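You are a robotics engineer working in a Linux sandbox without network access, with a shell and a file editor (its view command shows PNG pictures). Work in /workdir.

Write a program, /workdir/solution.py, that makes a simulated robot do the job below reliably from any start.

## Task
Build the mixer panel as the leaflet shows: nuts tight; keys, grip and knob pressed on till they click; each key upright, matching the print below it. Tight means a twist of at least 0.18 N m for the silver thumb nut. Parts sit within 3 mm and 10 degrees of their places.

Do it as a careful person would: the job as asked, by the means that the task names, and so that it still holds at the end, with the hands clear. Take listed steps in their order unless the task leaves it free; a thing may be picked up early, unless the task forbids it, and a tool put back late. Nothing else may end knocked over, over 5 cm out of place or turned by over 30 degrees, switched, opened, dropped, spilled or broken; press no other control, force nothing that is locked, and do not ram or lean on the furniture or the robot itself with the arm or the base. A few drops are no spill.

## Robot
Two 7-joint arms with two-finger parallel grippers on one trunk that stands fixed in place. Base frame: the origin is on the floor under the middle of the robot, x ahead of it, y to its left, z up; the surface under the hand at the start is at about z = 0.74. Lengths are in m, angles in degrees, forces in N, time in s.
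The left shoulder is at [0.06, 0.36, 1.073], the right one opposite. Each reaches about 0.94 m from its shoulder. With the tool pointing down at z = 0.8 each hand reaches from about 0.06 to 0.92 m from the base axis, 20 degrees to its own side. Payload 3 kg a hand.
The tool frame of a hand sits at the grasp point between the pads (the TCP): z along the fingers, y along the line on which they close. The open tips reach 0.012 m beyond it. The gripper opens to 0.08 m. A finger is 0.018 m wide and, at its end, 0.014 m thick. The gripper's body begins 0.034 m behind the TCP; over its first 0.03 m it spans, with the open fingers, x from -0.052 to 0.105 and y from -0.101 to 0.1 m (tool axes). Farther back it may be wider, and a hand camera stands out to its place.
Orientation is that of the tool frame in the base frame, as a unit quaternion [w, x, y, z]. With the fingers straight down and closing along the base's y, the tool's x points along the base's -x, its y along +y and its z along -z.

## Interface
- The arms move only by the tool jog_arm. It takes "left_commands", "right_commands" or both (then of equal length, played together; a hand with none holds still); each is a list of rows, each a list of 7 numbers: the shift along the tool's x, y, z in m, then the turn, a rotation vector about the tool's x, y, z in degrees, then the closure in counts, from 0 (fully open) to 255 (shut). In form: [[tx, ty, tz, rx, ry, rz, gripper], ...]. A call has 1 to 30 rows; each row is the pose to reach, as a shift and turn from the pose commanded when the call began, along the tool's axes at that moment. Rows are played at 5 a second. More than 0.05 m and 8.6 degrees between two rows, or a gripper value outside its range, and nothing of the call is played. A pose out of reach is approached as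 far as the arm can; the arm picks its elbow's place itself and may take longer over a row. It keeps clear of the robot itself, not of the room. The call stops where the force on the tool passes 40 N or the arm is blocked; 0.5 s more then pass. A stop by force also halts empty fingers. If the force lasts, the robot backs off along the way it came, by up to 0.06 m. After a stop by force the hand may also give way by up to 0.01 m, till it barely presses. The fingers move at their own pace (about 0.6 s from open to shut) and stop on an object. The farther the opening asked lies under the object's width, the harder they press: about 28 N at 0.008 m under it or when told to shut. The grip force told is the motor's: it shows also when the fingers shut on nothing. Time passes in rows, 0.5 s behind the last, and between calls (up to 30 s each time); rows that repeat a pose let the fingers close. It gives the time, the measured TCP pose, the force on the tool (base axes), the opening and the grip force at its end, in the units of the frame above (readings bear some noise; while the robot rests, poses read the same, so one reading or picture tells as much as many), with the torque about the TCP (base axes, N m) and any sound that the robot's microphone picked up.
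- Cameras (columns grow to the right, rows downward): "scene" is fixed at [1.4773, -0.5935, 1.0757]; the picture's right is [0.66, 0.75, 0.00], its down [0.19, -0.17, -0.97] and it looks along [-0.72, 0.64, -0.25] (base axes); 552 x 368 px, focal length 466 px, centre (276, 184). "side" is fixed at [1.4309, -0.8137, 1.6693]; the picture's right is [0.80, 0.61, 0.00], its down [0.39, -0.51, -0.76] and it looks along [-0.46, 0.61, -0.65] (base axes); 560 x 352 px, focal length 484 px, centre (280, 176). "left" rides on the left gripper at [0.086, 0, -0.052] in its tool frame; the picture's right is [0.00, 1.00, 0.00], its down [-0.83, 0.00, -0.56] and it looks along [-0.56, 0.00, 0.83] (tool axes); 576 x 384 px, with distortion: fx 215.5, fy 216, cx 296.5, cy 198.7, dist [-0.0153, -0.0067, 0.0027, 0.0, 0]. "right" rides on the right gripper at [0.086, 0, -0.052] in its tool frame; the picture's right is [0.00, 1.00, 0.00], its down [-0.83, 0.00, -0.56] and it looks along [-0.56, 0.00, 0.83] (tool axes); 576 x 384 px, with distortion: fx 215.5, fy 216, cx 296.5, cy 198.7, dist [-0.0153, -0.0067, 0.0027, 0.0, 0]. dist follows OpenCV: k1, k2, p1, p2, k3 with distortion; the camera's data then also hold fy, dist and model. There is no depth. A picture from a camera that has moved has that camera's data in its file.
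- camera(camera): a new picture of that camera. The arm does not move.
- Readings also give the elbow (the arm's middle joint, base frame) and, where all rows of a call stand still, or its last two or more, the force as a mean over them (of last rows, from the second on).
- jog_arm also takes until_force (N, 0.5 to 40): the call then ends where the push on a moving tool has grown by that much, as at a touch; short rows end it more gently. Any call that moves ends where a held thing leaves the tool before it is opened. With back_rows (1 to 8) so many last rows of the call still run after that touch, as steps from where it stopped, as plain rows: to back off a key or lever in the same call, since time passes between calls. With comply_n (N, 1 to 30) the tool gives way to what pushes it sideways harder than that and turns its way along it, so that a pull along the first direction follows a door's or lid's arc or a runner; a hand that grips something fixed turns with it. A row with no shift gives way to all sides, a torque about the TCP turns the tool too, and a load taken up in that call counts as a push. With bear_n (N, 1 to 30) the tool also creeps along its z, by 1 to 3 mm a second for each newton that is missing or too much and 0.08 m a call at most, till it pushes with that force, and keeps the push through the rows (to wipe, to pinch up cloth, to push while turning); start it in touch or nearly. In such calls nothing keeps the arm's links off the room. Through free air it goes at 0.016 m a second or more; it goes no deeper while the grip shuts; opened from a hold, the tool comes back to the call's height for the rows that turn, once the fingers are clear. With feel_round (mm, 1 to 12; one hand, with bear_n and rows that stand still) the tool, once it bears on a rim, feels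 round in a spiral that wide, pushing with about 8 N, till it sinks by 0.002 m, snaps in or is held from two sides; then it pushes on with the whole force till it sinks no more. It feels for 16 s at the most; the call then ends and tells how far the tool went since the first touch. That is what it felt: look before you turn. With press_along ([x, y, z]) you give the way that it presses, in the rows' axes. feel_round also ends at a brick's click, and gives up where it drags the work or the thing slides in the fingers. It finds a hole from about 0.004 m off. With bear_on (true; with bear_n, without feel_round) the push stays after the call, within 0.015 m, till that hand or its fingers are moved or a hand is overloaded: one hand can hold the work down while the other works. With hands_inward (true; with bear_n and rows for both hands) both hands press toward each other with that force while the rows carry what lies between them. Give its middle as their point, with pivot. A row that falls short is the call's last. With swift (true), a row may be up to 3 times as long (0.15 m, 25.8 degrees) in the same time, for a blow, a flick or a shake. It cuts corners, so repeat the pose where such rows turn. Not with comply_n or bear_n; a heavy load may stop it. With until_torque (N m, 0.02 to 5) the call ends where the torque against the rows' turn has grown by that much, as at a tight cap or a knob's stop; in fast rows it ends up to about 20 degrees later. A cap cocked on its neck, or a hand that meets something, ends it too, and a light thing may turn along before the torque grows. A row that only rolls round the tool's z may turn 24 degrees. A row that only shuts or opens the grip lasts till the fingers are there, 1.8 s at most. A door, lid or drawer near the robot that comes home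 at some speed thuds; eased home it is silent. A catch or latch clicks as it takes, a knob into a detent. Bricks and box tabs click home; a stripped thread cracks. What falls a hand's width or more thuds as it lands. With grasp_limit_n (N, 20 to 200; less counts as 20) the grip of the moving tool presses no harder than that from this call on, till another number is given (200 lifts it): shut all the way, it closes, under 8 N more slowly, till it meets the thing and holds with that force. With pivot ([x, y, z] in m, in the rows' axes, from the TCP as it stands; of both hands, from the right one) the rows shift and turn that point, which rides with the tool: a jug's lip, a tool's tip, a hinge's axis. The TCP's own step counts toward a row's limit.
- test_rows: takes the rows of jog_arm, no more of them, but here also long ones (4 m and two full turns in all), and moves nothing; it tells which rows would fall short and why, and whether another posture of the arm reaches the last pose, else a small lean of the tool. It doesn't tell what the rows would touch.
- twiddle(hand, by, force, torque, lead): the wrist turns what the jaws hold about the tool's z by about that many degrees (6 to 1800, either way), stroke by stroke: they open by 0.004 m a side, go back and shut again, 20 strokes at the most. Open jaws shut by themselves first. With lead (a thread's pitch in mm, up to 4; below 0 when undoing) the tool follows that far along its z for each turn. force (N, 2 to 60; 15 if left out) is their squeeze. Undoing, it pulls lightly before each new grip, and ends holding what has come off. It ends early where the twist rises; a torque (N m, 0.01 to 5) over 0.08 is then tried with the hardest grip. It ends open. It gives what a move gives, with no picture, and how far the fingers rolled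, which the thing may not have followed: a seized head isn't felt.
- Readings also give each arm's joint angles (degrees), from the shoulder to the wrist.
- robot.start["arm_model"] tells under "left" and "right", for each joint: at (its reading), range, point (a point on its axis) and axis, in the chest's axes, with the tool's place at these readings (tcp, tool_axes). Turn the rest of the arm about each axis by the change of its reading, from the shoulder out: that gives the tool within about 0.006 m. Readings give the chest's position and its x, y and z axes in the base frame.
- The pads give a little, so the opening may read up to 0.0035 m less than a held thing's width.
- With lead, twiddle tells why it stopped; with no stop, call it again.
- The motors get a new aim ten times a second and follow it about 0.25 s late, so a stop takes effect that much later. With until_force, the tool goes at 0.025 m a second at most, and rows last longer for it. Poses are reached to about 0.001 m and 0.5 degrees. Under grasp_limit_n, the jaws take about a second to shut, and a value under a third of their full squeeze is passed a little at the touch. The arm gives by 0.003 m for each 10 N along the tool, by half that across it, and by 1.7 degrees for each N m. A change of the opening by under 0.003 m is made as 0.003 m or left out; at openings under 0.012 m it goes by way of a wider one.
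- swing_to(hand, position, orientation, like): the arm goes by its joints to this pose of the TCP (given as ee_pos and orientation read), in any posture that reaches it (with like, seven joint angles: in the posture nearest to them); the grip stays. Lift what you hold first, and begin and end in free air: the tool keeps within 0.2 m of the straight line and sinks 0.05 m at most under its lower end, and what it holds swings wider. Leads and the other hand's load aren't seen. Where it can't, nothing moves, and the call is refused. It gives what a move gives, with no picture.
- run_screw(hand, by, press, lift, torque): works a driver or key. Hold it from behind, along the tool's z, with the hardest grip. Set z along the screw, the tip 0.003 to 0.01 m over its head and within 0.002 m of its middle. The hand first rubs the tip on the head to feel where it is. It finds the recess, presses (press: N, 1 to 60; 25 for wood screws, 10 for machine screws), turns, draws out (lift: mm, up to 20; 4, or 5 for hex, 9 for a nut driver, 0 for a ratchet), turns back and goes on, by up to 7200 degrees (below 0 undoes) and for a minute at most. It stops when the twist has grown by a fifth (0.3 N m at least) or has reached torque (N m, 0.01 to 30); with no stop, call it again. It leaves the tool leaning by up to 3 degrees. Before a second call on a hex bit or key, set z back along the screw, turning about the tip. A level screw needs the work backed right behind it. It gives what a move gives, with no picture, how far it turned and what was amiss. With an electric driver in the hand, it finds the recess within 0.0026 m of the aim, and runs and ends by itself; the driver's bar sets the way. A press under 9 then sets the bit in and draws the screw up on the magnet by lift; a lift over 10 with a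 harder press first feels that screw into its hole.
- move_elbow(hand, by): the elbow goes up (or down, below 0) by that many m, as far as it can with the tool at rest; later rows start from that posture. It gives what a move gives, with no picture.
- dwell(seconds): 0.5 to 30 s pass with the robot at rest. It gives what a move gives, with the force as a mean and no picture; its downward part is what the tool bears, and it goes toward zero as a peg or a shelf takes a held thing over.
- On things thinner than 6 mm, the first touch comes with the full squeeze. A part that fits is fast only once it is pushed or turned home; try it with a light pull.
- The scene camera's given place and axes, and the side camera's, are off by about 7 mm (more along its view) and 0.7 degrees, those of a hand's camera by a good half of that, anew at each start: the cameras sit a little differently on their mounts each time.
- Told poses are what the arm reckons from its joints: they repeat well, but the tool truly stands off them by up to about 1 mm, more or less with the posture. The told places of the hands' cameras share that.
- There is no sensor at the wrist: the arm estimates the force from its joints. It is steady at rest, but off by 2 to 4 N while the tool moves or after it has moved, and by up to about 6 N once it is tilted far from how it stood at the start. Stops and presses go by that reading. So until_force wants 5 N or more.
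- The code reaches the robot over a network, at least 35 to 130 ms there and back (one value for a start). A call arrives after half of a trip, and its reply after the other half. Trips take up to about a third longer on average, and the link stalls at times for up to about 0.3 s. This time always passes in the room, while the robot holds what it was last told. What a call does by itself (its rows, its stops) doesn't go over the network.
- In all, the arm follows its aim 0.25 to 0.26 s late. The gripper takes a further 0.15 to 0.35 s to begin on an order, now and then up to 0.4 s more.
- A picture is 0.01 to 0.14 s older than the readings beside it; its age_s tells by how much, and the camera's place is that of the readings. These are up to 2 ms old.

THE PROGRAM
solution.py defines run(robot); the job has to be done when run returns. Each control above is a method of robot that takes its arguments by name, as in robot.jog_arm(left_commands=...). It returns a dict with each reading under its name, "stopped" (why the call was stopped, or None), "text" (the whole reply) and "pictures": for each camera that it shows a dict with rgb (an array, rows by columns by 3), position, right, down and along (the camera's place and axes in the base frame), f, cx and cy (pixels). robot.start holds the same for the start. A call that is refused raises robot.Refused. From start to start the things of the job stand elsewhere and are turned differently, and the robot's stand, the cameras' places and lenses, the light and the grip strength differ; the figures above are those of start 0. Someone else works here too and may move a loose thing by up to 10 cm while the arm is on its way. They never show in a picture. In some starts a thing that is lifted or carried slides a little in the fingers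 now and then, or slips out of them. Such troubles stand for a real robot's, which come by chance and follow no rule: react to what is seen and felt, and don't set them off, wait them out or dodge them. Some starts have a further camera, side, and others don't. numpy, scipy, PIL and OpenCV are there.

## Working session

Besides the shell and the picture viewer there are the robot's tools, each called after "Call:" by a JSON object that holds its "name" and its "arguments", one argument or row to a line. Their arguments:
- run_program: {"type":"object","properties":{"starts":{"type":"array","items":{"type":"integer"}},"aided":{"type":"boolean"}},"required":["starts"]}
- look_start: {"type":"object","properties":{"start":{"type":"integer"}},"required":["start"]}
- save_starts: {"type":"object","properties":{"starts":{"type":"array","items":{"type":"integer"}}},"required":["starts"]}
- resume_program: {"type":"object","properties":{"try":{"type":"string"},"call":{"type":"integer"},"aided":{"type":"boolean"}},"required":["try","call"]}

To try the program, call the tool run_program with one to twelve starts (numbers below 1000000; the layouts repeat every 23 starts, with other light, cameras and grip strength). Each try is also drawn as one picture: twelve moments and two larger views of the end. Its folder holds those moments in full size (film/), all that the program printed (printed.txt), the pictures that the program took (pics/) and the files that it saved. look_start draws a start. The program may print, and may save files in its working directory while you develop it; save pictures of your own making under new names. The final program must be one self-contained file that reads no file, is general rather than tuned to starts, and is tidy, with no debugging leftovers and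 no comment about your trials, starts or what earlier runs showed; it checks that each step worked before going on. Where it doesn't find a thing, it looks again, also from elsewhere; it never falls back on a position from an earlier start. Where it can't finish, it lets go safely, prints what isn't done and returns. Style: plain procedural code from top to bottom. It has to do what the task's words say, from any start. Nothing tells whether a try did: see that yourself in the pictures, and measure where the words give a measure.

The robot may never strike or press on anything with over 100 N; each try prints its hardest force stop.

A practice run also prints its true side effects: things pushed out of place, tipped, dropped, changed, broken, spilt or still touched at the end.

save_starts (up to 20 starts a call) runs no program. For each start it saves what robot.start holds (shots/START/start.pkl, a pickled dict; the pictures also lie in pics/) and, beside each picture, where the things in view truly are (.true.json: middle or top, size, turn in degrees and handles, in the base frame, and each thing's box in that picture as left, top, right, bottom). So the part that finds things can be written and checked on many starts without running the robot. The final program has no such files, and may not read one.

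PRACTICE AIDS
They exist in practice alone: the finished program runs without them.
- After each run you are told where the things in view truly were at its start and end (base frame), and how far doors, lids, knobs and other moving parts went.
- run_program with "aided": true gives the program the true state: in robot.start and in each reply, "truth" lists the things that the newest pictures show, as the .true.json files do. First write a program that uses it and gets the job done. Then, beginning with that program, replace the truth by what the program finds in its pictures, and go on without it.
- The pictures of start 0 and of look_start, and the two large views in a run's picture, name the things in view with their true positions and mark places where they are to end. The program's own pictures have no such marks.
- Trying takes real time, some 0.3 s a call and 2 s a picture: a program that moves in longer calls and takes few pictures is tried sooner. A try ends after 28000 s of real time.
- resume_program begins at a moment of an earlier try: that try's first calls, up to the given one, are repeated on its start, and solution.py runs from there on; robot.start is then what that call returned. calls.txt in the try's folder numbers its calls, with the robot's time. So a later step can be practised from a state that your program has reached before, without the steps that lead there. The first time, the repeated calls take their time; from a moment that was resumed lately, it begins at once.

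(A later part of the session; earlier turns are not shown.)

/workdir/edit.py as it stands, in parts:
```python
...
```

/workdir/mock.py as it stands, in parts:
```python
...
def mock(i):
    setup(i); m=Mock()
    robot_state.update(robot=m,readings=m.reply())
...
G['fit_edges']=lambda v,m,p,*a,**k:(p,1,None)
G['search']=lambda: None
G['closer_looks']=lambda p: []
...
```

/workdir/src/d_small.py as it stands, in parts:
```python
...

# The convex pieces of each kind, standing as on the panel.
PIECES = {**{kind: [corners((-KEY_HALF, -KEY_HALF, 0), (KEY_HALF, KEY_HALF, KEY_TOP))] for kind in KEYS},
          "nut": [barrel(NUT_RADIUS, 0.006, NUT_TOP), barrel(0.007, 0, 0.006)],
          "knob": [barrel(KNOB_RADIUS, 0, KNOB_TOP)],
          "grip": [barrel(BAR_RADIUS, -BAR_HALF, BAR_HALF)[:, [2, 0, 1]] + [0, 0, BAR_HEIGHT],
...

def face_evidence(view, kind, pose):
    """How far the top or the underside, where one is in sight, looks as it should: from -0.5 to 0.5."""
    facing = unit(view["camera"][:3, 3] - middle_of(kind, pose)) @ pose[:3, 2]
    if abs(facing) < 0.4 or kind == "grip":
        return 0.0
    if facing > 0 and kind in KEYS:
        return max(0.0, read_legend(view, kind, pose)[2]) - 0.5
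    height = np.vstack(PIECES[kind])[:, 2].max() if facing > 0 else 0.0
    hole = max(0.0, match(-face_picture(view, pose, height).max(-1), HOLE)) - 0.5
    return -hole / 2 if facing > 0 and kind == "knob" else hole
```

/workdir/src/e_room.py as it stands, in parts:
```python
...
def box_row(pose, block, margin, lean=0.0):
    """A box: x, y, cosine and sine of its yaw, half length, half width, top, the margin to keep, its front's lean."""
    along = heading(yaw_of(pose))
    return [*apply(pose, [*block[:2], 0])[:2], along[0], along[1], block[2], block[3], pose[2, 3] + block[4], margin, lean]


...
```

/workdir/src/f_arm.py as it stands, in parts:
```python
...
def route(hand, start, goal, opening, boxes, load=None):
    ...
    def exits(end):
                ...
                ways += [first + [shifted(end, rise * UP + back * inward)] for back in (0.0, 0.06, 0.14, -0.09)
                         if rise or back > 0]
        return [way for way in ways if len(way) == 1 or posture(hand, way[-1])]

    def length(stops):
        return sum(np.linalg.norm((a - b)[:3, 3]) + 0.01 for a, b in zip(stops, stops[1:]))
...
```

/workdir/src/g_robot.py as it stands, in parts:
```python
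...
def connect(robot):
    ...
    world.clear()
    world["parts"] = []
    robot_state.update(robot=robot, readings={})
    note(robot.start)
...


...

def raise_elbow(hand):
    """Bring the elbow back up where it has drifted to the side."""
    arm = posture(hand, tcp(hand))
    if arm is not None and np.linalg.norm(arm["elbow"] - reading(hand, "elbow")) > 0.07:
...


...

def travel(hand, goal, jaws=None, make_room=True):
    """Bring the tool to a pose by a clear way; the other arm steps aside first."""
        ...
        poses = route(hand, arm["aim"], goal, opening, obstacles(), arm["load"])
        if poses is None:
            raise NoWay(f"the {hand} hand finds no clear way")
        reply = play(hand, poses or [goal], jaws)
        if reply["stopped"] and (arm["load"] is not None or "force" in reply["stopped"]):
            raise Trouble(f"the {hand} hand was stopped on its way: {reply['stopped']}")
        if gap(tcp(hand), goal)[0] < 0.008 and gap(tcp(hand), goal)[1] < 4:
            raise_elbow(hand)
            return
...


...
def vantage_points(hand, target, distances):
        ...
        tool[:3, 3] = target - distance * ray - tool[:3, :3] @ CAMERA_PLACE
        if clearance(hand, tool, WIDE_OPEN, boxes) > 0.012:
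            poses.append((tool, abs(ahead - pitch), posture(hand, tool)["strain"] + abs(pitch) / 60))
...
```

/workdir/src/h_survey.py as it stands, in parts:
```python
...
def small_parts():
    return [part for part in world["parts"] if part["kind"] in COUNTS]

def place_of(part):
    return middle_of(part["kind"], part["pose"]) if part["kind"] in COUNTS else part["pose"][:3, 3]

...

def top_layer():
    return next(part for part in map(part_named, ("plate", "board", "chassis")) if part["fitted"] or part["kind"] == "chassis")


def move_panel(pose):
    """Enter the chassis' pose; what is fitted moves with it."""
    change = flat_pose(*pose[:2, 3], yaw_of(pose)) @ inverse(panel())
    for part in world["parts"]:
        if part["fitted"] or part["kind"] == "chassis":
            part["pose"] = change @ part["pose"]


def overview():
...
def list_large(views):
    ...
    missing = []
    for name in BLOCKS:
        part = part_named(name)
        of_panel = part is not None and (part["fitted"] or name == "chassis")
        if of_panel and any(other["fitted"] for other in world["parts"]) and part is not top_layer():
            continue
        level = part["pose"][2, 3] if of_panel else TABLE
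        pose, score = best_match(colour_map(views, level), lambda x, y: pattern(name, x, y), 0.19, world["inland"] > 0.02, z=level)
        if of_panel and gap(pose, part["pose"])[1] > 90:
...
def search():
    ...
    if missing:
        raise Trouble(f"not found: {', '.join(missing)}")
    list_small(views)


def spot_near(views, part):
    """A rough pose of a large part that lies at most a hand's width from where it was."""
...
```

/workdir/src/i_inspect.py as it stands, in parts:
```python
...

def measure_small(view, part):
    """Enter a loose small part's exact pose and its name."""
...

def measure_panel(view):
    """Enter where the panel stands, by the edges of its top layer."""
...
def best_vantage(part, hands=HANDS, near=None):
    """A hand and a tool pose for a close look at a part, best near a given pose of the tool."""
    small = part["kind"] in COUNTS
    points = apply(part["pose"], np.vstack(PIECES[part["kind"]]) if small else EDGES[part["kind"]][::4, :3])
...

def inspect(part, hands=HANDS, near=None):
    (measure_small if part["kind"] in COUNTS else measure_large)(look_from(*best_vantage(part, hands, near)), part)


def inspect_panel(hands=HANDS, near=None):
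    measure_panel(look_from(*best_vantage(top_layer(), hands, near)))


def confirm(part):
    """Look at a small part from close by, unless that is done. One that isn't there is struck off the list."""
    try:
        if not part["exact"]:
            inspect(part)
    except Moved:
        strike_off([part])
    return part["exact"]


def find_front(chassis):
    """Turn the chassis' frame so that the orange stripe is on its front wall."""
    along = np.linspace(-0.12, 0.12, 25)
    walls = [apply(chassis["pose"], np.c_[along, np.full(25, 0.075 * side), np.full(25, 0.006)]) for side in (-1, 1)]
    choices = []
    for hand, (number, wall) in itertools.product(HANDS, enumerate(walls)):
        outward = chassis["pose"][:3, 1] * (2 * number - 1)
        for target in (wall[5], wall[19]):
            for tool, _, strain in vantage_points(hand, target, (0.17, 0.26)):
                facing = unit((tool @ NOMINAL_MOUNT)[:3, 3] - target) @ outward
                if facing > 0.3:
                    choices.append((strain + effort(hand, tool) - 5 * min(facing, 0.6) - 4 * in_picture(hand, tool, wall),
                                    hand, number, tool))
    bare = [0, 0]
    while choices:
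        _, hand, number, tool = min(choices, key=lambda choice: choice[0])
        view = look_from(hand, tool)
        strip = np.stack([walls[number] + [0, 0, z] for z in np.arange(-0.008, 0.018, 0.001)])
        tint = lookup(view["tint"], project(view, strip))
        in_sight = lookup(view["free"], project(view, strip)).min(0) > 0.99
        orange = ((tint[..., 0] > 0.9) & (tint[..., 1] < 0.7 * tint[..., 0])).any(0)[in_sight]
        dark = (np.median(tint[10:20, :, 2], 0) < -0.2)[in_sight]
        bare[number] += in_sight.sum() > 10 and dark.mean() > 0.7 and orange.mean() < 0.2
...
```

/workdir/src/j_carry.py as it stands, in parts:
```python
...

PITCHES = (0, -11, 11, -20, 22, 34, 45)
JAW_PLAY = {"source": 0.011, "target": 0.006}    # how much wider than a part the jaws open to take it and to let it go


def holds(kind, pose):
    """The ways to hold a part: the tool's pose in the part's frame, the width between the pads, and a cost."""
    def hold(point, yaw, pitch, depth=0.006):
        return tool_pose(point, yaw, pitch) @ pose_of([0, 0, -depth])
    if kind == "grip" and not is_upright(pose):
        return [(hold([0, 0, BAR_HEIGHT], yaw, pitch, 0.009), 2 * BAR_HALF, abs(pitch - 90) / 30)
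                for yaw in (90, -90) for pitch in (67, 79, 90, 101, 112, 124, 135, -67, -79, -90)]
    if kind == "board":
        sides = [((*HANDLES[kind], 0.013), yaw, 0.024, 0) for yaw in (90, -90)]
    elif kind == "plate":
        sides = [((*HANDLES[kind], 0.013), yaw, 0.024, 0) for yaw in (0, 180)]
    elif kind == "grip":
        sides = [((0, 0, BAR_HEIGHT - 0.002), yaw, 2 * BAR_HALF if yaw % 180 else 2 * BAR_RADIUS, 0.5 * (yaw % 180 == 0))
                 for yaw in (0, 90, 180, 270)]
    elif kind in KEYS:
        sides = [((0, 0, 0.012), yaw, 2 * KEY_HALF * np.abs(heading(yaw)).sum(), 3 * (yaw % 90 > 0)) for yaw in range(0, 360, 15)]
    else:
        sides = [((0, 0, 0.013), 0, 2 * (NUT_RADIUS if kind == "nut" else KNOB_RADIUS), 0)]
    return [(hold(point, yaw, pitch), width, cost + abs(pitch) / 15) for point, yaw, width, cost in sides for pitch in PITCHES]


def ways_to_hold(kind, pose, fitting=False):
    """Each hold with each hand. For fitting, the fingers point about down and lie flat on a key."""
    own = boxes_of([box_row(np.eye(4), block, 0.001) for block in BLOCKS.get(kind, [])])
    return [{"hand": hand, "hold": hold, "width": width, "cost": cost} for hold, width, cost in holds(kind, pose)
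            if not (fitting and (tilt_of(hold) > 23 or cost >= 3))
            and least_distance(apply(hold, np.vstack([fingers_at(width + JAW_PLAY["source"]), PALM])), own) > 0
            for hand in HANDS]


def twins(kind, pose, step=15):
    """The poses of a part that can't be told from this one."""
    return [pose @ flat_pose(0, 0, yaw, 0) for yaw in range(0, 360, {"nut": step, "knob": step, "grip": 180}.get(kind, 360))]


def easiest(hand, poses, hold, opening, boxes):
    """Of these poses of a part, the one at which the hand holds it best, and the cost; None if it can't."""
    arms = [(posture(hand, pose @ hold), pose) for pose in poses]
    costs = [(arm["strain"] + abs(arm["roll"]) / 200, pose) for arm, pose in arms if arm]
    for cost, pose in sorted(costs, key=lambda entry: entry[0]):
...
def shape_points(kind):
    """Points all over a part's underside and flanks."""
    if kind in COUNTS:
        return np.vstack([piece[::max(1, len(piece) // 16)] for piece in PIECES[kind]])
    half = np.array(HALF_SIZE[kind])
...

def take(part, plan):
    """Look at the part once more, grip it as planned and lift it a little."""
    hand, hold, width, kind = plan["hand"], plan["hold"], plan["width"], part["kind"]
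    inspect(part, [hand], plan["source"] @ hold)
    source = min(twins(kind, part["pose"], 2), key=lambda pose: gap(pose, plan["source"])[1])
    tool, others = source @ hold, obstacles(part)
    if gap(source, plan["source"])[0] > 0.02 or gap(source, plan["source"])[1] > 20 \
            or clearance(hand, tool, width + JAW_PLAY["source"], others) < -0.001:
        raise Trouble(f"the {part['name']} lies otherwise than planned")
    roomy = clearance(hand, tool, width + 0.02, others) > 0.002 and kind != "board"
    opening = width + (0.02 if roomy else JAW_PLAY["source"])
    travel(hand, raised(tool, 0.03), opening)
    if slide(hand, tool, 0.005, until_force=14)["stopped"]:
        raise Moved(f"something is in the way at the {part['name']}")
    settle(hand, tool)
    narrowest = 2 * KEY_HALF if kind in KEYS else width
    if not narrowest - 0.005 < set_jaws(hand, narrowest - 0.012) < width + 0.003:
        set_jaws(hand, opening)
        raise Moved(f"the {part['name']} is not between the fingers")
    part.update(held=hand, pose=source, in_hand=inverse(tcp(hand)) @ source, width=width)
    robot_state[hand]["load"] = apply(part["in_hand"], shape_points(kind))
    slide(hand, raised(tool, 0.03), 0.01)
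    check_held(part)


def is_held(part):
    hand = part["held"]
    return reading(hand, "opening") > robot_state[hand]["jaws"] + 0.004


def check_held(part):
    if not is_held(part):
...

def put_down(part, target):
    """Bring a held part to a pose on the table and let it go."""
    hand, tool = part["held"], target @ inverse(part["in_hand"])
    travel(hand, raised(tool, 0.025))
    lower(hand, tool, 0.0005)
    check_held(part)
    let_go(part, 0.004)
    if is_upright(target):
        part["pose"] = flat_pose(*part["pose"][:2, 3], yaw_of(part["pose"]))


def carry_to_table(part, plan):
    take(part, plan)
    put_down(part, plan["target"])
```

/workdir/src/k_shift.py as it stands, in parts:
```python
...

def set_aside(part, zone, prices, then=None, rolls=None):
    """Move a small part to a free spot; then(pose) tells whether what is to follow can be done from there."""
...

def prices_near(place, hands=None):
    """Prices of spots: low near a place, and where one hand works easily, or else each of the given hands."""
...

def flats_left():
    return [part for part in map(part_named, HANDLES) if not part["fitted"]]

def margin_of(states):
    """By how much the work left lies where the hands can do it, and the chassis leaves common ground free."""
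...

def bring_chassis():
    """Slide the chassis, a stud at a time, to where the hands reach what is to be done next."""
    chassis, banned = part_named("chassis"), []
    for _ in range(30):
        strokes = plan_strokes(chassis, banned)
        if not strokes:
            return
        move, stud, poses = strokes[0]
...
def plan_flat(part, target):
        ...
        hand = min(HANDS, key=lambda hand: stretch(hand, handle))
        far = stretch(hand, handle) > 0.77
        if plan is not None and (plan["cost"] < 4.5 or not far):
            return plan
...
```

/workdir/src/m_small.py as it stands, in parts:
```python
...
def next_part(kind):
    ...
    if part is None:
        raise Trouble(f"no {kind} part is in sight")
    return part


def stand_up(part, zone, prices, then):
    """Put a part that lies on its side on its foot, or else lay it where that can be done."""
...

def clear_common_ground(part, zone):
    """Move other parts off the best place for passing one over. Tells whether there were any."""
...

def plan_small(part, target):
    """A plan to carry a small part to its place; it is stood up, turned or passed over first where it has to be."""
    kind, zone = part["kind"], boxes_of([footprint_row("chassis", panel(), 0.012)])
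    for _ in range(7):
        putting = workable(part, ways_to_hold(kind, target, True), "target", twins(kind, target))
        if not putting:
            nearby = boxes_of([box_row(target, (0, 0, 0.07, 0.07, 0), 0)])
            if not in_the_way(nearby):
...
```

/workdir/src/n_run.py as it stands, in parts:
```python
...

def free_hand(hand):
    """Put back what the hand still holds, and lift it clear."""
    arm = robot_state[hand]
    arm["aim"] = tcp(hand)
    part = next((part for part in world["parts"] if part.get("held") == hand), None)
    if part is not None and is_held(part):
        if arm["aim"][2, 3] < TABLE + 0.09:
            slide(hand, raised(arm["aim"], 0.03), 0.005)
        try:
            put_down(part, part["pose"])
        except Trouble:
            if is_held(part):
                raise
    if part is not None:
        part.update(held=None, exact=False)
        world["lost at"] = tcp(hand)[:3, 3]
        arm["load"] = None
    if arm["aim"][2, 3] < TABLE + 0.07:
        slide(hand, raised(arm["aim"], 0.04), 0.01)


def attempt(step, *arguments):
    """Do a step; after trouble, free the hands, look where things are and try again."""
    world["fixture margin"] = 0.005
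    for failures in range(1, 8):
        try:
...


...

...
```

```bash
cd /workdir; python3 - <<'E'
from edit import *
# ---- evidence
cut('d_small','def face_evidence',None,'''def face_evidence(view, kind, pose):
    """How far the top or the underside, where one is in sight, looks as it should: from about -0.5 to 0.5."""
    facing = unit(view["camera"][:3, 3] - middle_of(kind, pose)) @ pose[:3, 2]
    weight = np.clip((abs(facing) - 0.35) / 0.25, 0, 1)
    if not weight or kind == "grip":
        return 0.0
    if facing > 0 and kind in KEYS:
        return weight * (max(0.0, read_legend(view, kind, pose)[2]) - 0.42)
    height = np.vstack(PIECES[kind])[:, 2].max() if facing > 0 else 0.0
    hole = max(0.0, match(-face_picture(view, pose, height).max(-1), HOLE)) - 0.42
    return weight * (min(0.05, -hole) if facing > 0 and kind == "knob" else hole)
''')
sub('d_small','''# The convex pieces of each kind, standing as on the panel.''','''# The convex pieces of each kind, standing as on the panel. A stray is any part that has fallen on the panel.''')
sub('d_small','''          "knob": [barrel(KNOB_RADIUS, 0, KNOB_TOP)],''','''          "knob": [barrel(KNOB_RADIUS, 0, KNOB_TOP)], "stray": [barrel(NUT_RADIUS, 0, KEY_TOP)],''')
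sub('h_survey','''if part["kind"] in COUNTS]''','''if part["kind"] in PIECES]''')
sub('h_survey','''if part["kind"] in COUNTS else part["pose"]''','''if part["kind"] in PIECES else part["pose"]''')
sub('j_carry','''    if kind in COUNTS:
        return np.vstack([piece''','''    if kind in PIECES:
        return np.vstack([piece''')
# ---- boxes
sub('e_room','''    along = heading(yaw_of(pose))
    return [*apply(pose, [*block[:2], 0])[:2], along[0], along[1], block[2], block[3], pose[2, 3] + block[4], margin, lean]''',
'''    x, y, z = apply(pose, [*block[:2], block[4]])
    return [x, y, *heading(yaw_of(pose))[:2], block[2], block[3], z + np.abs(pose[2, :2]) @ block[2:4], margin, lean]''')
sub('e_room','''block, 0.001) for block in BLOCKS''','''block, 0.001 if part["exact"] or part["fitted"] else 0.005) for block in BLOCKS''')
# ---- looking
cut('i_inspect','def measure_small','def measure_panel','''def place_in(view, part):
    """Where the patch lies that may be this small part."""
    allowed = (view["free"] > 0) & ~hidden_by(view, covered_boxes(), 0)
    places = [place for place, _, _ in patches(view, part["kind"], allowed)
              if np.linalg.norm((place - place_of(part))[:2]) < 0.025]
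    return min(places or [place_of(part)], key=lambda place: np.linalg.norm(place - place_of(part)))


def measure_small(view, part):
    """Enter the exact pose of a small part of which it is known how it lies."""
    kind, known, place = part["kind"], part["pose"], place_in(view, part)
    if is_lying(known):
        pose, overlap = fit_outline(view, kind, resting(kind, *place[:2], axis_yaw(known), roll_of(known)))
        sound = gap(pose, known)[1] < 25
    else:
        pose, overlap = fit_resting(view, kind, place, roll_of(known))
        sound = face_evidence(view, kind, pose) > -0.1
        if kind in KEYS and is_upright(pose):
            part["name"], pose, legible = read_legend(view, kind, pose)
            sound = legible > 0.55
    part["exact"] = bool(sound and overlap > 0.75)
    if not part["exact"]:
        raise Moved(f"a {kind} part is not where it was")
    part["pose"] = pose


def measure_large(view, part):
    """Enter the exact pose of a large part. The board or the plate may have fallen and lie askew."""
    model = EDGES[part["kind"]]
    guesses = [spot_near([view], part), part["pose"]]
    fits = [fit_edges([view], model, flat_pose(*guess[:2, 3], yaw_of(guess)), (12, 8, 5, 3, 2, 1.5)) for guess in guesses]
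    pose = fits[int(fits[1][1] > fits[0][1] + 0.1)][0]
    afloat, share, _ = fit_edges([view], model, pose, (3, 2, 1.5), (0, 1, 2, 5))
    if abs(afloat[2, 3] - pose[2, 3]) > 0.003:
        share = 0.0
    if share < 0.7 and part["kind"] != "chassis":
        guesses = [part["pose"]] + [nudged(raised(rough, 0.0), np.r_[0, 0, 0, lean, 0])
                                    for rough in (spot_near([view], part, TABLE + height) for height in (0.012, 0.03, 0.045))
                                    for lean in ((0, 0), (0.2, 0), (-0.2, 0), (0, 0.12), (0, -0.12))]
        askew, met, _ = max((fit_edges([view], model, guess, (20, 14, 10, 7, 5, 3, 2, 1.5), range(6)) for guess in guesses),
                            key=lambda fit: fit[1])
        if met > share + 0.1 and is_askew(askew):
            pose, share = askew, met
    if share < 0.55:
        part["exact"] = False
        raise Moved(f"the {part['name']} is not where it was")
    part.update(pose=pose, exact=True)


def is_askew(pose):
    return pose[2, 3] > TABLE + 0.003 or tilt_of(pose) > 1.5


'''.replace('raised(rough, 0.0)','rough'))
sub('h_survey','''def spot_near(views, part):''','''def spot_near(views, part, level=None):''')
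sub('h_survey','''    level = part["pose"][2, 3]
    return best_match''','''    level = part["pose"][2, 3] if level is None else level
    return best_match''')
sub('i_inspect','''    small = part["kind"] in COUNTS''','''    small = part["kind"] in PIECES''')
cut('i_inspect','def inspect(','def find_front','''def inspect(part, hands=HANDS, near=None):
    (measure_small if part["kind"] in PIECES else measure_large)(look_from(*best_vantage(part, hands, near)), part)


def inspect_panel(hands=HANDS, near=None):
    """Measure the panel, and keep its picture to tell later whether something has fallen on it."""
    hand, tool = best_vantage(top_layer(), hands, near)
    view = look_from(hand, tool)
    measure_panel(view)
    world["panel picture"] = {"view": view, "tool": tool, "panel": panel(), "fitted": fitted_count()}


def fitted_count():
    return sum(part["fitted"] + part.get("tight", 0) for part in world["parts"])


def panel_picture():
    """The last picture of the panel, if the panel is still as it shows."""
    kept = world.get("panel picture")
    return kept if kept and kept["fitted"] == fitted_count() and gap(kept["panel"], panel())[0] < 0.003 else None


def side_look(kind, pose, views):
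    """A slanted view of a small part from a new side, of an end face if it is lying; None if there is none."""
    place, choices = middle_of(kind, pose), []
    known = np.array([unit(view["camera"][:3, 3] - place) for view in views])
    for hand in HANDS:
        for tool, _, strain in vantage_points(hand, place, (0.125,)):
            sight = unit((tool @ NOMINAL_MOUNT)[:3, 3] - place)
            facing = min(0.8, abs(sight[:2] @ unit(pose[:2, 2]))) if is_lying(pose) else min(0.6, np.hypot(*sight[:2]))
            if np.linalg.norm(known - sight, axis=1).min() > 0.4 and facing > 0.4:
                choices.append((strain + effort(hand, tool) / 2 - 20 * facing, hand, tool))
    return look_from(*min(choices, key=lambda choice: choice[0])[1:]) if choices else None


def examine(part):
    """Find what a small part is and how it lies: from above and, while that is in doubt, from the side."""
    views = [look_from(*best_vantage(part))]
    place = place_in(views[0], part)
    kinds = ("nut", "white") if part["kind"] in ("nut", "white") else (part["kind"],)
    guesses = [[0.06 * is_upright(pose), kind, pose] for kind in kinds for pose in ways_to_lie(views[0], kind, place)]
    while guesses and views[-1] is not None:
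        for guess in guesses:
            guess[0] += 2 * fit_outline(views[-1], *guess[1:], free=False)[1] + face_evidence(views[-1], *guess[1:])
        guesses.sort(key=lambda guess: -guess[0])
        if len(views) == 5 or len(guesses) == 1 or guesses[0][0] - guesses[1][0] > 0.24:
            break
        views.append(side_look(*guesses[0][1:], views))
    if not guesses:
        raise Moved(f"a {part['kind']} part is not where it was")
    _, kind, pose = guesses[0]
    part.update(kind=kind, name=kind, pose=pose)
    measure_small(views[0], part)


def confirm(part):
    """Look at a small part from close by, unless that is done. One that isn't there is struck off the list."""
    try:
        if not part["exact"]:
            examine(part)
    except Moved:
        strike_off([part])
    return part["exact"]


''')
# ---- holds
cut('j_carry','PITCHES = ','def easiest','''PITCHES = (0, -11, 11, -20, 22, 34, 45)
JAW_PLAY = {"source": 0.011, "target": 0.006}    # how much wider than a part the jaws open to take it and to let it go
WIDTHS = {**dict.fromkeys(KEYS, 2 * KEY_HALF), "nut": 2 * NUT_RADIUS, "stray": 2 * NUT_RADIUS, "knob": 2 * KNOB_RADIUS,
          "grip": 2 * BAR_HALF}


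def holds(kind, pose, awkward=False):
    """The ways to hold a part: the tool's pose in the part's frame, the width between the pads, and a cost.

    The awkward ones are many, and they cant the tool; they serve to get a small part out of a tight place.
    """
    def hold(point, yaw, pitch, cant=0, depth=0.006):
        return tool_pose(point, yaw, pitch) @ pose_of(np.zeros(3), turn("x", cant)) @ pose_of([0, 0, -depth])
    if kind in PIECES and not is_upright(pose):
        rolled = pose_of(np.zeros(3), turn("x", roll_of(pose)))
        point = apply(rolled, [0, 0, BAR_HEIGHT]) if kind == "grip" else middle_of(kind, rolled)
        return [(inverse(rolled) @ hold(point, yaw, pitch, cant, 0.0085 + 0.0002 * abs(cant)), WIDTHS[kind], abs(pitch) / 30)
                for yaw in (90, -90) for pitch in (-26, -22, -11, 0, 11, 22, 34, 42, 47, 52) for cant in ((-6, 6) if awkward else (0,))]
    if kind == "board":
        sides = [((*HANDLES[kind], 0.013), yaw, 0.024, 0) for yaw in (90, -90)]
    elif kind == "plate":
        sides = [((*HANDLES[kind], 0.013), yaw, 0.024, 0) for yaw in (0, 180)]
    elif kind == "grip":
        sides = [((0, 0, BAR_HEIGHT - 0.002), yaw, 2 * BAR_HALF if yaw % 180 else 2 * BAR_RADIUS, 0.5 * (yaw % 180 == 0))
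                 for yaw in (0, 90, 180, 270)]
    elif kind in KEYS:
        sides = [((0, 0, 0.012), yaw, 2 * KEY_HALF * np.abs(heading(yaw)).sum(), 3 * (yaw % 90 > 0))
                 for yaw in np.arange(0, 360, 7.5 if awkward else 15)]
    else:
        sides = [((0, 0, 0.011 if kind == "stray" else 0.013), yaw, WIDTHS[kind], 0) for yaw in ((0, 7.5) if awkward else (0,))]
    leans = itertools.product(range(-24, 53, 6), (-10, 0, 10)) if awkward else [(pitch, 0) for pitch in PITCHES]
    return [(hold(point, yaw, pitch, cant, 0.006 + 0.00015 * abs(cant)), width, cost + abs(pitch) / 15 + abs(cant) / 5)
            for pitch, cant in leans for point, yaw, width, cost in sides]


def ways_to_hold(kind, pose, fitting=False, awkward=False):
    """Each hold with each hand. For fitting, the fingers point about down and lie flat on a key."""
    own = boxes_of([box_row(np.eye(4), block, 0.001) for block in BLOCKS.get(kind, [])])
    return [{"hand": hand, "hold": hold, "width": width, "cost": cost} for hold, width, cost in holds(kind, pose, awkward)
            if not (fitting and (tilt_of(hold) > 23 or cost >= 3))
            and least_distance(apply(hold, np.vstack([fingers_at(width + JAW_PLAY["source"]), PALM])), own) > 0
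            for hand in HANDS]


def twins(kind, pose, step=15):
    """The poses of a part that can't be told from this one, or that serve as well."""
    if is_lying(pose) or kind in BLOCKS or kind in KEYS and is_upright(pose):
        return [pose]
    return [pose @ flat_pose(0, 0, yaw, 0) for yaw in range(0, 360, 90 if kind in KEYS else 180 if kind == "grip" else step)]


''')
sub('j_carry','''for pose in poses]
    costs = [''','''for pose in poses if not is_shunned(hand, pose @ hold)]
    costs = [''')
cut('j_carry','def take(','def is_held','''def take(part, plan):
    """Look at the part once more, grip it as planned and lift it a little."""
    hand, hold, width, kind = plan["hand"], plan["hold"], plan["width"], part["kind"]
    if kind != "stray":
        if kind in PIECES and panel_picture() is None:
            inspect_panel(near=plan["source"] @ hold)
        inspect(part, [hand], plan["source"] @ hold)
    source = min(twins(kind, part["pose"], 2), key=lambda pose: gap(pose, plan["source"])[1])
    tool, others = source @ hold, obstacles(part)
    if gap(source, plan["source"])[0] > 0.02 or gap(source, plan["source"])[1] > 20 \\
            or clearance(hand, tool, width + JAW_PLAY["source"], others) < -0.001:
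        raise Trouble(f"the {part['name']} lies otherwise than planned")
    roomy = clearance(hand, tool, width + 0.02, others) > 0.002 and kind != "board"
    opening = width + (0.02 if roomy else JAW_PLAY["source"])
    travel(hand, raised(tool, 0.03), opening)
    if slide(hand, tool, 0.005, until_force=14)["stopped"]:
        shun(hand, tool)
        raise Moved(f"something is in the way at the {part['name']}")
    settle(hand, tool)
    narrowest = KEY_TOP if kind in KEYS or kind == "stray" else width
    if not narrowest - 0.005 < set_jaws(hand, narrowest - 0.012) < width + 0.003:
        set_jaws(hand, opening)
        part["exact"] = False
        raise Moved(f"the {part['name']} is not between the fingers")
    part.update(held=hand, pose=source, in_hand=inverse(tcp(hand)) @ source, width=width)
    robot_state[hand]["load"] = apply(part["in_hand"], shape_points(kind))
    slide(hand, raised(tool, 0.03), 0.01)
    check_held(part)


''')
cut('j_carry','def put_down','def carry_to_table','''def put_down(part, target):
    """Bring a held part to a pose on the table and let it go. One that was rolled has to be looked at anew."""
    hand, kind, tool, roll = part["held"], part["kind"], target @ inverse(part["in_hand"]), roll_of(part["pose"])
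    travel(hand, raised(tool, 0.025))
    lower(hand, tool, 0.0005)
    check_held(part)
    let_go(part, 0.004)
    if kind in PIECES:
        part.update(pose=resting(kind, *place_of(part)[:2], axis_yaw(part["pose"]), roll), exact=roll == roll_of(target))
    elif not is_askew(target):
        part["pose"] = flat_pose(*part["pose"][:2, 3], yaw_of(part["pose"]))


''')
cut('k_shift','def set_aside','def prices_near','''def set_aside(part, zone, prices, then=None, roll=None):
    """Move a small part to a free spot; then(pose) tells whether what is to follow can be done from there."""
    kind, pose = part["kind"], part["pose"]
    taking = workable(part, ways_to_hold(kind, pose), "source", twins(kind, pose), 16 if roll is None else None)
    if not taking and then is None and roll is None:
        taking = workable(part, ways_to_hold(kind, pose, awkward=True), "source", twins(kind, pose), 6)
    roll = roll_of(pose) if roll is None else roll
    for spot in itertools.islice(free_spots(part, zone, prices), 25 if taking else 0):
        targets = [resting(kind, *spot[:2], yaw, roll) for yaw in range(0, 360, 15)]
        for _ in range(1 if kind in ("nut", "knob") and roll == 0 else 8):
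            plan = best_way(part, taking, "target", targets)
            if plan is None:
                break
            if then is None or then(plan["target"]):
                carry_to_table(part, plan)
                return True
            targets = [target for target in targets if gap(target, plan["target"])[1] > 25]
    return False


''')
sub('k_shift','''        far = stretch(hand, handle) > 0.77
''','''        far = stretch(hand, handle) > 0.77 and not is_askew(part["pose"])
''')
# ---- shunning, routes
sub('g_robot','''def travel(hand''','''def shun(hand, tool):
    """Note a pose that did not work, so that the next try at this step goes another way."""
    world["shunned"].append((hand, tool))


def is_shunned(hand, tool):
    return any(hand == which and np.linalg.norm((tool - pose)[:2, 3]) < 0.012 and abs((tool - pose)[2, 3]) < 0.04
               and gap(tool, pose)[1] < 25 for which, pose in world["shunned"])


def travel(hand''')
sub('g_robot','''        if poses is None:
            raise''','''        if poses is None:
            shun(hand, goal)
            raise''')
sub('g_robot','''"force" in reply["stopped"]):
            raise''','''"force" in reply["stopped"]):
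            if "force" in reply["stopped"]:
                shun(hand, goal)
            raise''')
sub('g_robot','''        raise_elbow(hand)
    raise Trouble''','''        raise_elbow(hand)
    shun(hand, goal)
    raise Trouble''')
sub('g_robot','''        if clearance(hand, tool, WIDE_OPEN, boxes) > 0.012:''','''        if clearance(hand, tool, WIDE_OPEN, boxes) > 0.012 and not is_shunned(hand, tool):''')
sub('g_robot','''    world["parts"] = []
''','''    world.update(parts=[], shunned=[])
''')
sub('f_arm','''                         if rise or back > 0]
''','''                         if rise or back > 0]
                if rise in (0.05, 0.15, 0.34) and tilt_of(end) > 8:
                    ways += [first + [tool_pose(end[:3, 3] + rise * UP + back * inward, yaw_of(end))] for back in (0.0, 0.14)]
''')
sub('h_survey','''    for name in BLOCKS:
        part = part_named(name)
        of_panel = part is not None and (part["fitted"] or name == "chassis")
        if of_panel and any(other["fitted"] for other in world["parts"]) and part is not top_layer():
            continue
''','''    for name in reversed(BLOCKS):
        part = part_named(name)
        of_panel = part is not None and (part["fitted"] or name == "chassis")
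        if of_panel and (part is not top_layer() or any(map(lies_on_panel, flats_left()))):
            continue
''')
sub('h_survey','''def top_layer():
    return next(part for part in map(part_named, ("plate", "board", "chassis")) if part["fitted"] or part["kind"] == "chassis")
''','''def top_layer():
    return next(part for part in map(part_named, reversed(BLOCKS)) if part and (part["fitted"] or part["kind"] == "chassis"))


def flats_left():
    return [part for part in map(part_named, HANDLES) if part and not part["fitted"]]


def lies_on_panel(part):
    points = apply(inverse(panel()) @ part["pose"], outline(0, 0, *HALF_SIZE[part["kind"]], 0, 0.02)[:, :3])
    return within(*points.T[:2], (0, 0, *HALF_SIZE["chassis"]), -0.015).any() or gap(part["pose"], panel())[0] < 0.06
''')
cut('k_shift','def flats_left','def margin_of','')
sub('l_fit','''    bring_chassis()
    if not part["exact"]:
        inspect(part)
    plan = plan_flat(part, seat(0, 0, height))
    hand, hover = plan["hand"], HOVER_HEIGHT[name] - height
    inspect_panel([hand], plan["target"] @ plan["hold"])
''','''    if not lies_on_panel(part):
        bring_chassis()
    if not part["exact"]:
        inspect(part)
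    plan = plan_flat(part, seat(0, 0, height))
    hand, hover = plan["hand"], HOVER_HEIGHT[name] - height
    if not lies_on_panel(part):
        inspect_panel([hand], plan["target"] @ plan["hold"])
''')
cut('m_small','def stand_up','def clear_common_ground','''def stand_up(part, zone, prices, then=None):
    """Roll a part a step toward standing on its foot, or else lay it where that can be done."""
    kind = part["kind"]
    roll = ROLLS[kind][roll_of(part["pose"])]

    def can_be_rolled(pose):
        return plan_carry(part, pose, [resting(kind, *middle_of(kind, pose)[:2], yaw, roll) for yaw in range(0, 360, 30)])
    return then and set_aside(part, zone, prices, then, roll) or set_aside(part, zone, prices, None, roll) \\
        or set_aside(part, zone, prices, can_be_rolled) or set_aside(part, zone, prices)


def set_upright(part):
    """Right a small part that has fallen over."""
    zone = boxes_of([footprint_row("chassis", panel(), 0.012)])
    for _ in range(10):
        if not confirm(part):
            raise Moved(f"a {part['kind']} part is not where it was")
        if is_upright(part["pose"]):
            return
        if not (stand_up(part, zone, prices_near(place_of(part))) or make_room_round(part, zone)):
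            break
    raise NoWay(f"a {part['kind']} part can't be set upright")


''')
sub('m_small','''        raise Trouble(f"no {kind} part is in sight")
    return part''','''        raise Trouble(f"no {kind} part is in sight")
    if kind != "grip":
        set_upright(part)
    return part''')
sub('m_small','''    for _ in range(7):
        putting =''','''    for _ in range(7):
        if not confirm(part):
            raise Moved(f"the {part['name']} is not where it was")
        putting =''')
sub('m_small','''def plan_small(''','''def plan_small(''')
cut('n_run','def free_hand','# ---------------------------------------------------------------- the job','''def free_hand(hand):
    """Put back what the hand still holds, and lift it clear."""
    arm = robot_state[hand]
    arm["aim"] = tcp(hand)
    part = next((part for part in world["parts"] if part.get("held") == hand), None)
    if part is not None and is_held(part):
        if arm["aim"][2, 3] < TABLE + 0.09:
            slide(hand, raised(arm["aim"], 0.03), 0.005)
        try:
            put_down(part, part["pose"])
        except Trouble:
            if is_held(part):
                raise
    if part is not None:
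        if part["held"]:
            world.update({"lost at": tcp(hand)[:3, 3], "outdated": True, "check panel": part["kind"] in PIECES})
        part.update(held=None, exact=False)
        arm["load"] = None
    if arm["aim"][2, 3] < TABLE + 0.07:
        slide(hand, raised(arm["aim"], 0.04), 0.01)


def stray_on_panel(kept):
    """Where something lies on the panel that its last picture doesn't show; None if there is nothing."""
    view, layer = look_from(kept["view"]["hand"], kept["tool"]), top_layer()
    level = layer["pose"][2, 3] + (0.006 if layer["kind"] == "chassis" else 0.002)
    rows, columns = np.indices(view["free"].shape)
    points = on_plane(view, np.dstack([columns, rows]), level).reshape(*rows.shape, 3)
    before = project(kept["view"], apply(kept["panel"] @ inverse(panel()), points))
    change = np.log((view["smooth"] + 15) / (lookup(kept["view"]["smooth"], before) + 15))
    half = np.array(HALF_SIZE["chassis"])
    inside = silhouette(view, apply(layer["pose"], corners((*-half, 0), (*half, 0.02)))) \\
        & (view["free"] * lookup(kept["view"]["free"], before) > 0.99)
    change = np.abs(cv2.GaussianBlur(change - np.median(change[inside], 0), (0, 0), 1)).max(-1)
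    labels, count = ndimage.label(ndimage.binary_closing((change > 0.15) & inside, iterations=3))
    if count:
        patch = ndimage.binary_fill_holes(labels == 1 + np.argmax(np.bincount(labels.ravel())[1:]))
        ground = on_plane(view, np.c_[columns[patch], rows[patch]], level + 0.009)[:, :2].astype(np.float32)
        (x, y), sides, _ = cv2.minAreaRect(1000 * ground)
        if 11 < min(sides) and max(sides) < 60 and within(*apply(inverse(panel()), [x / 1000, y / 1000, 0])[:2], (0, 0, *half)):
            return flat_pose(x / 1000, y / 1000, 0, level)
    return None


def clear_panel():
    """Put a small part that has fallen on the panel on the table."""
    strike_off([part for part in world["parts"] if part["kind"] == "stray"])
    pose = stray_on_panel(panel_picture()) if panel_picture() else None
    if pose is not None:
        stray = {"name": "fallen part", "kind": "stray", "pose": pose, "exact": True, "fitted": False}
        world["parts"].append(stray)
        if not set_aside(stray, boxes_of([footprint_row("chassis", panel(), 0.012)]), prices_near(place_of(stray))):
            raise NoWay("a fallen part can't be taken off the panel")
        strike_off([stray])
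    world["check panel"] = False


def attempt(step, *arguments):
    """Do a step; after trouble, free the hands, look where things are and try again."""
    world.update({"fixture margin": 0.005, "shunned": []})
    troubles = []
    while len(troubles) < 16 and not (troubles and troubles.count(troubles[-1]) >= 5):
        try:
            if world.get("check panel"):
                clear_panel()
            if world.get("outdated"):
                search()
            return step(*arguments)
        except Trouble as trouble:
            print(trouble)
            troubles.append(str(trouble))
            world["outdated"] = world.get("outdated") or isinstance(trouble, Moved) or len(troubles) % 2 == 0
            if isinstance(trouble, NoWay):
                world.update({"fixture margin": max(-0.005, world["fixture margin"] - 0.005), "margins": {}})
            for hand in HANDS:
                free_hand(hand)
    raise Trouble("giving up")


''')
sub('h_survey','''        raise Trouble(f"not found: {', '.join(missing)}")
    list_small(views)
''','''        raise Trouble(f"not found: {', '.join(missing)}")
    list_small(views)
    world["outdated"] = False
''')
sub('n_run','''    inspect(chassis)
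    if not world''','''    inspect_panel()
    if not world''')
s=open('src/z_dev.py').read()
s=s[:s.index('_bring_over = ')]+"traced('examine', lambda r, p: (p['name'], roll_of(p['pose']), brief(p['pose'])))\ntraced('stray_on_panel', lambda r, k: r is not None and brief(r))\n"+s[s.index('_attempt, _print'):]
s=s.replace("robot_state['robot'] = robot;","robot_state['robot'] = robot; world.setdefault('shunned', []);")
open('src/z_dev.py','w').write(s)
s=open('dev.py').read().replace("world.clear(); world['parts']=[]","world.clear(); world.update(parts=[],shunned=[])"); open('dev.py','w').write(s)
s=open('t5.py').read().replace("world.update(w);","world.update(w); world.setdefault('shunned',[]);"); open('t5.py','w').write(s)
s=open('mock.py').read().replace("G['search']=lambda: None","G['search']=lambda: world.update(outdated=False)\ndef _ex(p):\n    look_from(*best_vantage(p)); p.update(exact=True); p['name']=p['name'] or p['kind']\nG['examine']=_ex").replace("    setup(i); m=Mock()","    setup(i); m=Mock(); world['shunned']=[]"); open('mock.py','w').write(s)
E
./build.sh; python3 undef.py; sed -i "s/world.clear(); world\['parts'\]=\[\]/world.clear(); world.update(parts=[],shunned=[])/" t13.py; python3 t13.py; cat t1.py | head -30
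```

```text
undefined set() unused {'run'}
pale [0.331 0.048] 1.9
red [ 0.338 -0.455] 178.8
tan [0.32  0.428] 81.8
right [ 0.63  -0.35   0.882] 180 35 roll -182 unw 180 0.05 30
right [ 0.728 -0.353  0.911] 140 0 roll -139 unw 140 0.05 12
right [ 0.648 -0.415  0.851] 40 18 roll -75 unw 40 0.05 14
right [ 0.752 -0.195  0.858] 80 35 roll -49 unw 80 0.05 10
right [ 0.722 -0.347  0.911] -40 0 roll 41 unw -40 0.05 17
right [ 0.667 -0.45   0.899] -120 18 roll 88 unw -120 0.05 12
from dev import *
import sys
K={'silver thumb nut':'nut','red key cap':'red','green key cap':'green','white key cap':'white','panel chassis':'chassis','circuit board':'board','face plate':'plate'}
def setup(i):
    V=survey_views(i)[:4]; map_room(V); world['parts']=[]
    for t in truth(i):
        k=K[t['name']]; world['parts'].append(dict(kind=k,name=k,pose=flat_pose(*t['centre'][:2],t['yaw']),exact=True,fitted=False))
    for h in HANDS: robot_state[h]=dict(aim=resting_pose(h))
if __name__=='__main__':
  for i in STARTS:
    setup(i); c=part_named('chassis'); t0=time.time()
    try: S=plan_strokes(c,[])
    except Trouble as e: print(i,e); continue
    z=np.array([footprint_row('chassis',p,0.018) for s in S for p in s[2]]).reshape(-1,8)
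    print(i,round(time.time()-t0,1),np.round(c['pose'][:2,3],2),round(yaw_of(c['pose'])),[(int(m),len(p)-1,stud_grip(c,s,p) is not None) for m,s,p in S],S and (np.round(S[-1][2][-1][:2,3],2),round(yaw_of(S[-1][2][-1])),len(in_the_way(z))))
Traceback (most recent call last):
  File "/workdir/t13.py", line 14, in <module>
    calibrate('right')
    ~~~~~~~~~^^^^^^^^^
  File "/workdir/src/h_survey.py", line 175, in calibrate
    views = [view_of(hand, view["picture"]) for view in views]
             ~~~~~~~^^^^^^^^^^^^^^^^^^^^^^^
  File "/workdir/src/g_robot.py", line 138, in view_of
    return make_view(picture, hand, opening, arm["correction"], nudged(NOMINAL_MOUNT, np.median(arm["mounts"], 0)))
                                                                                                ~~~^^^^^^^^^^
KeyError: 'mounts'
```

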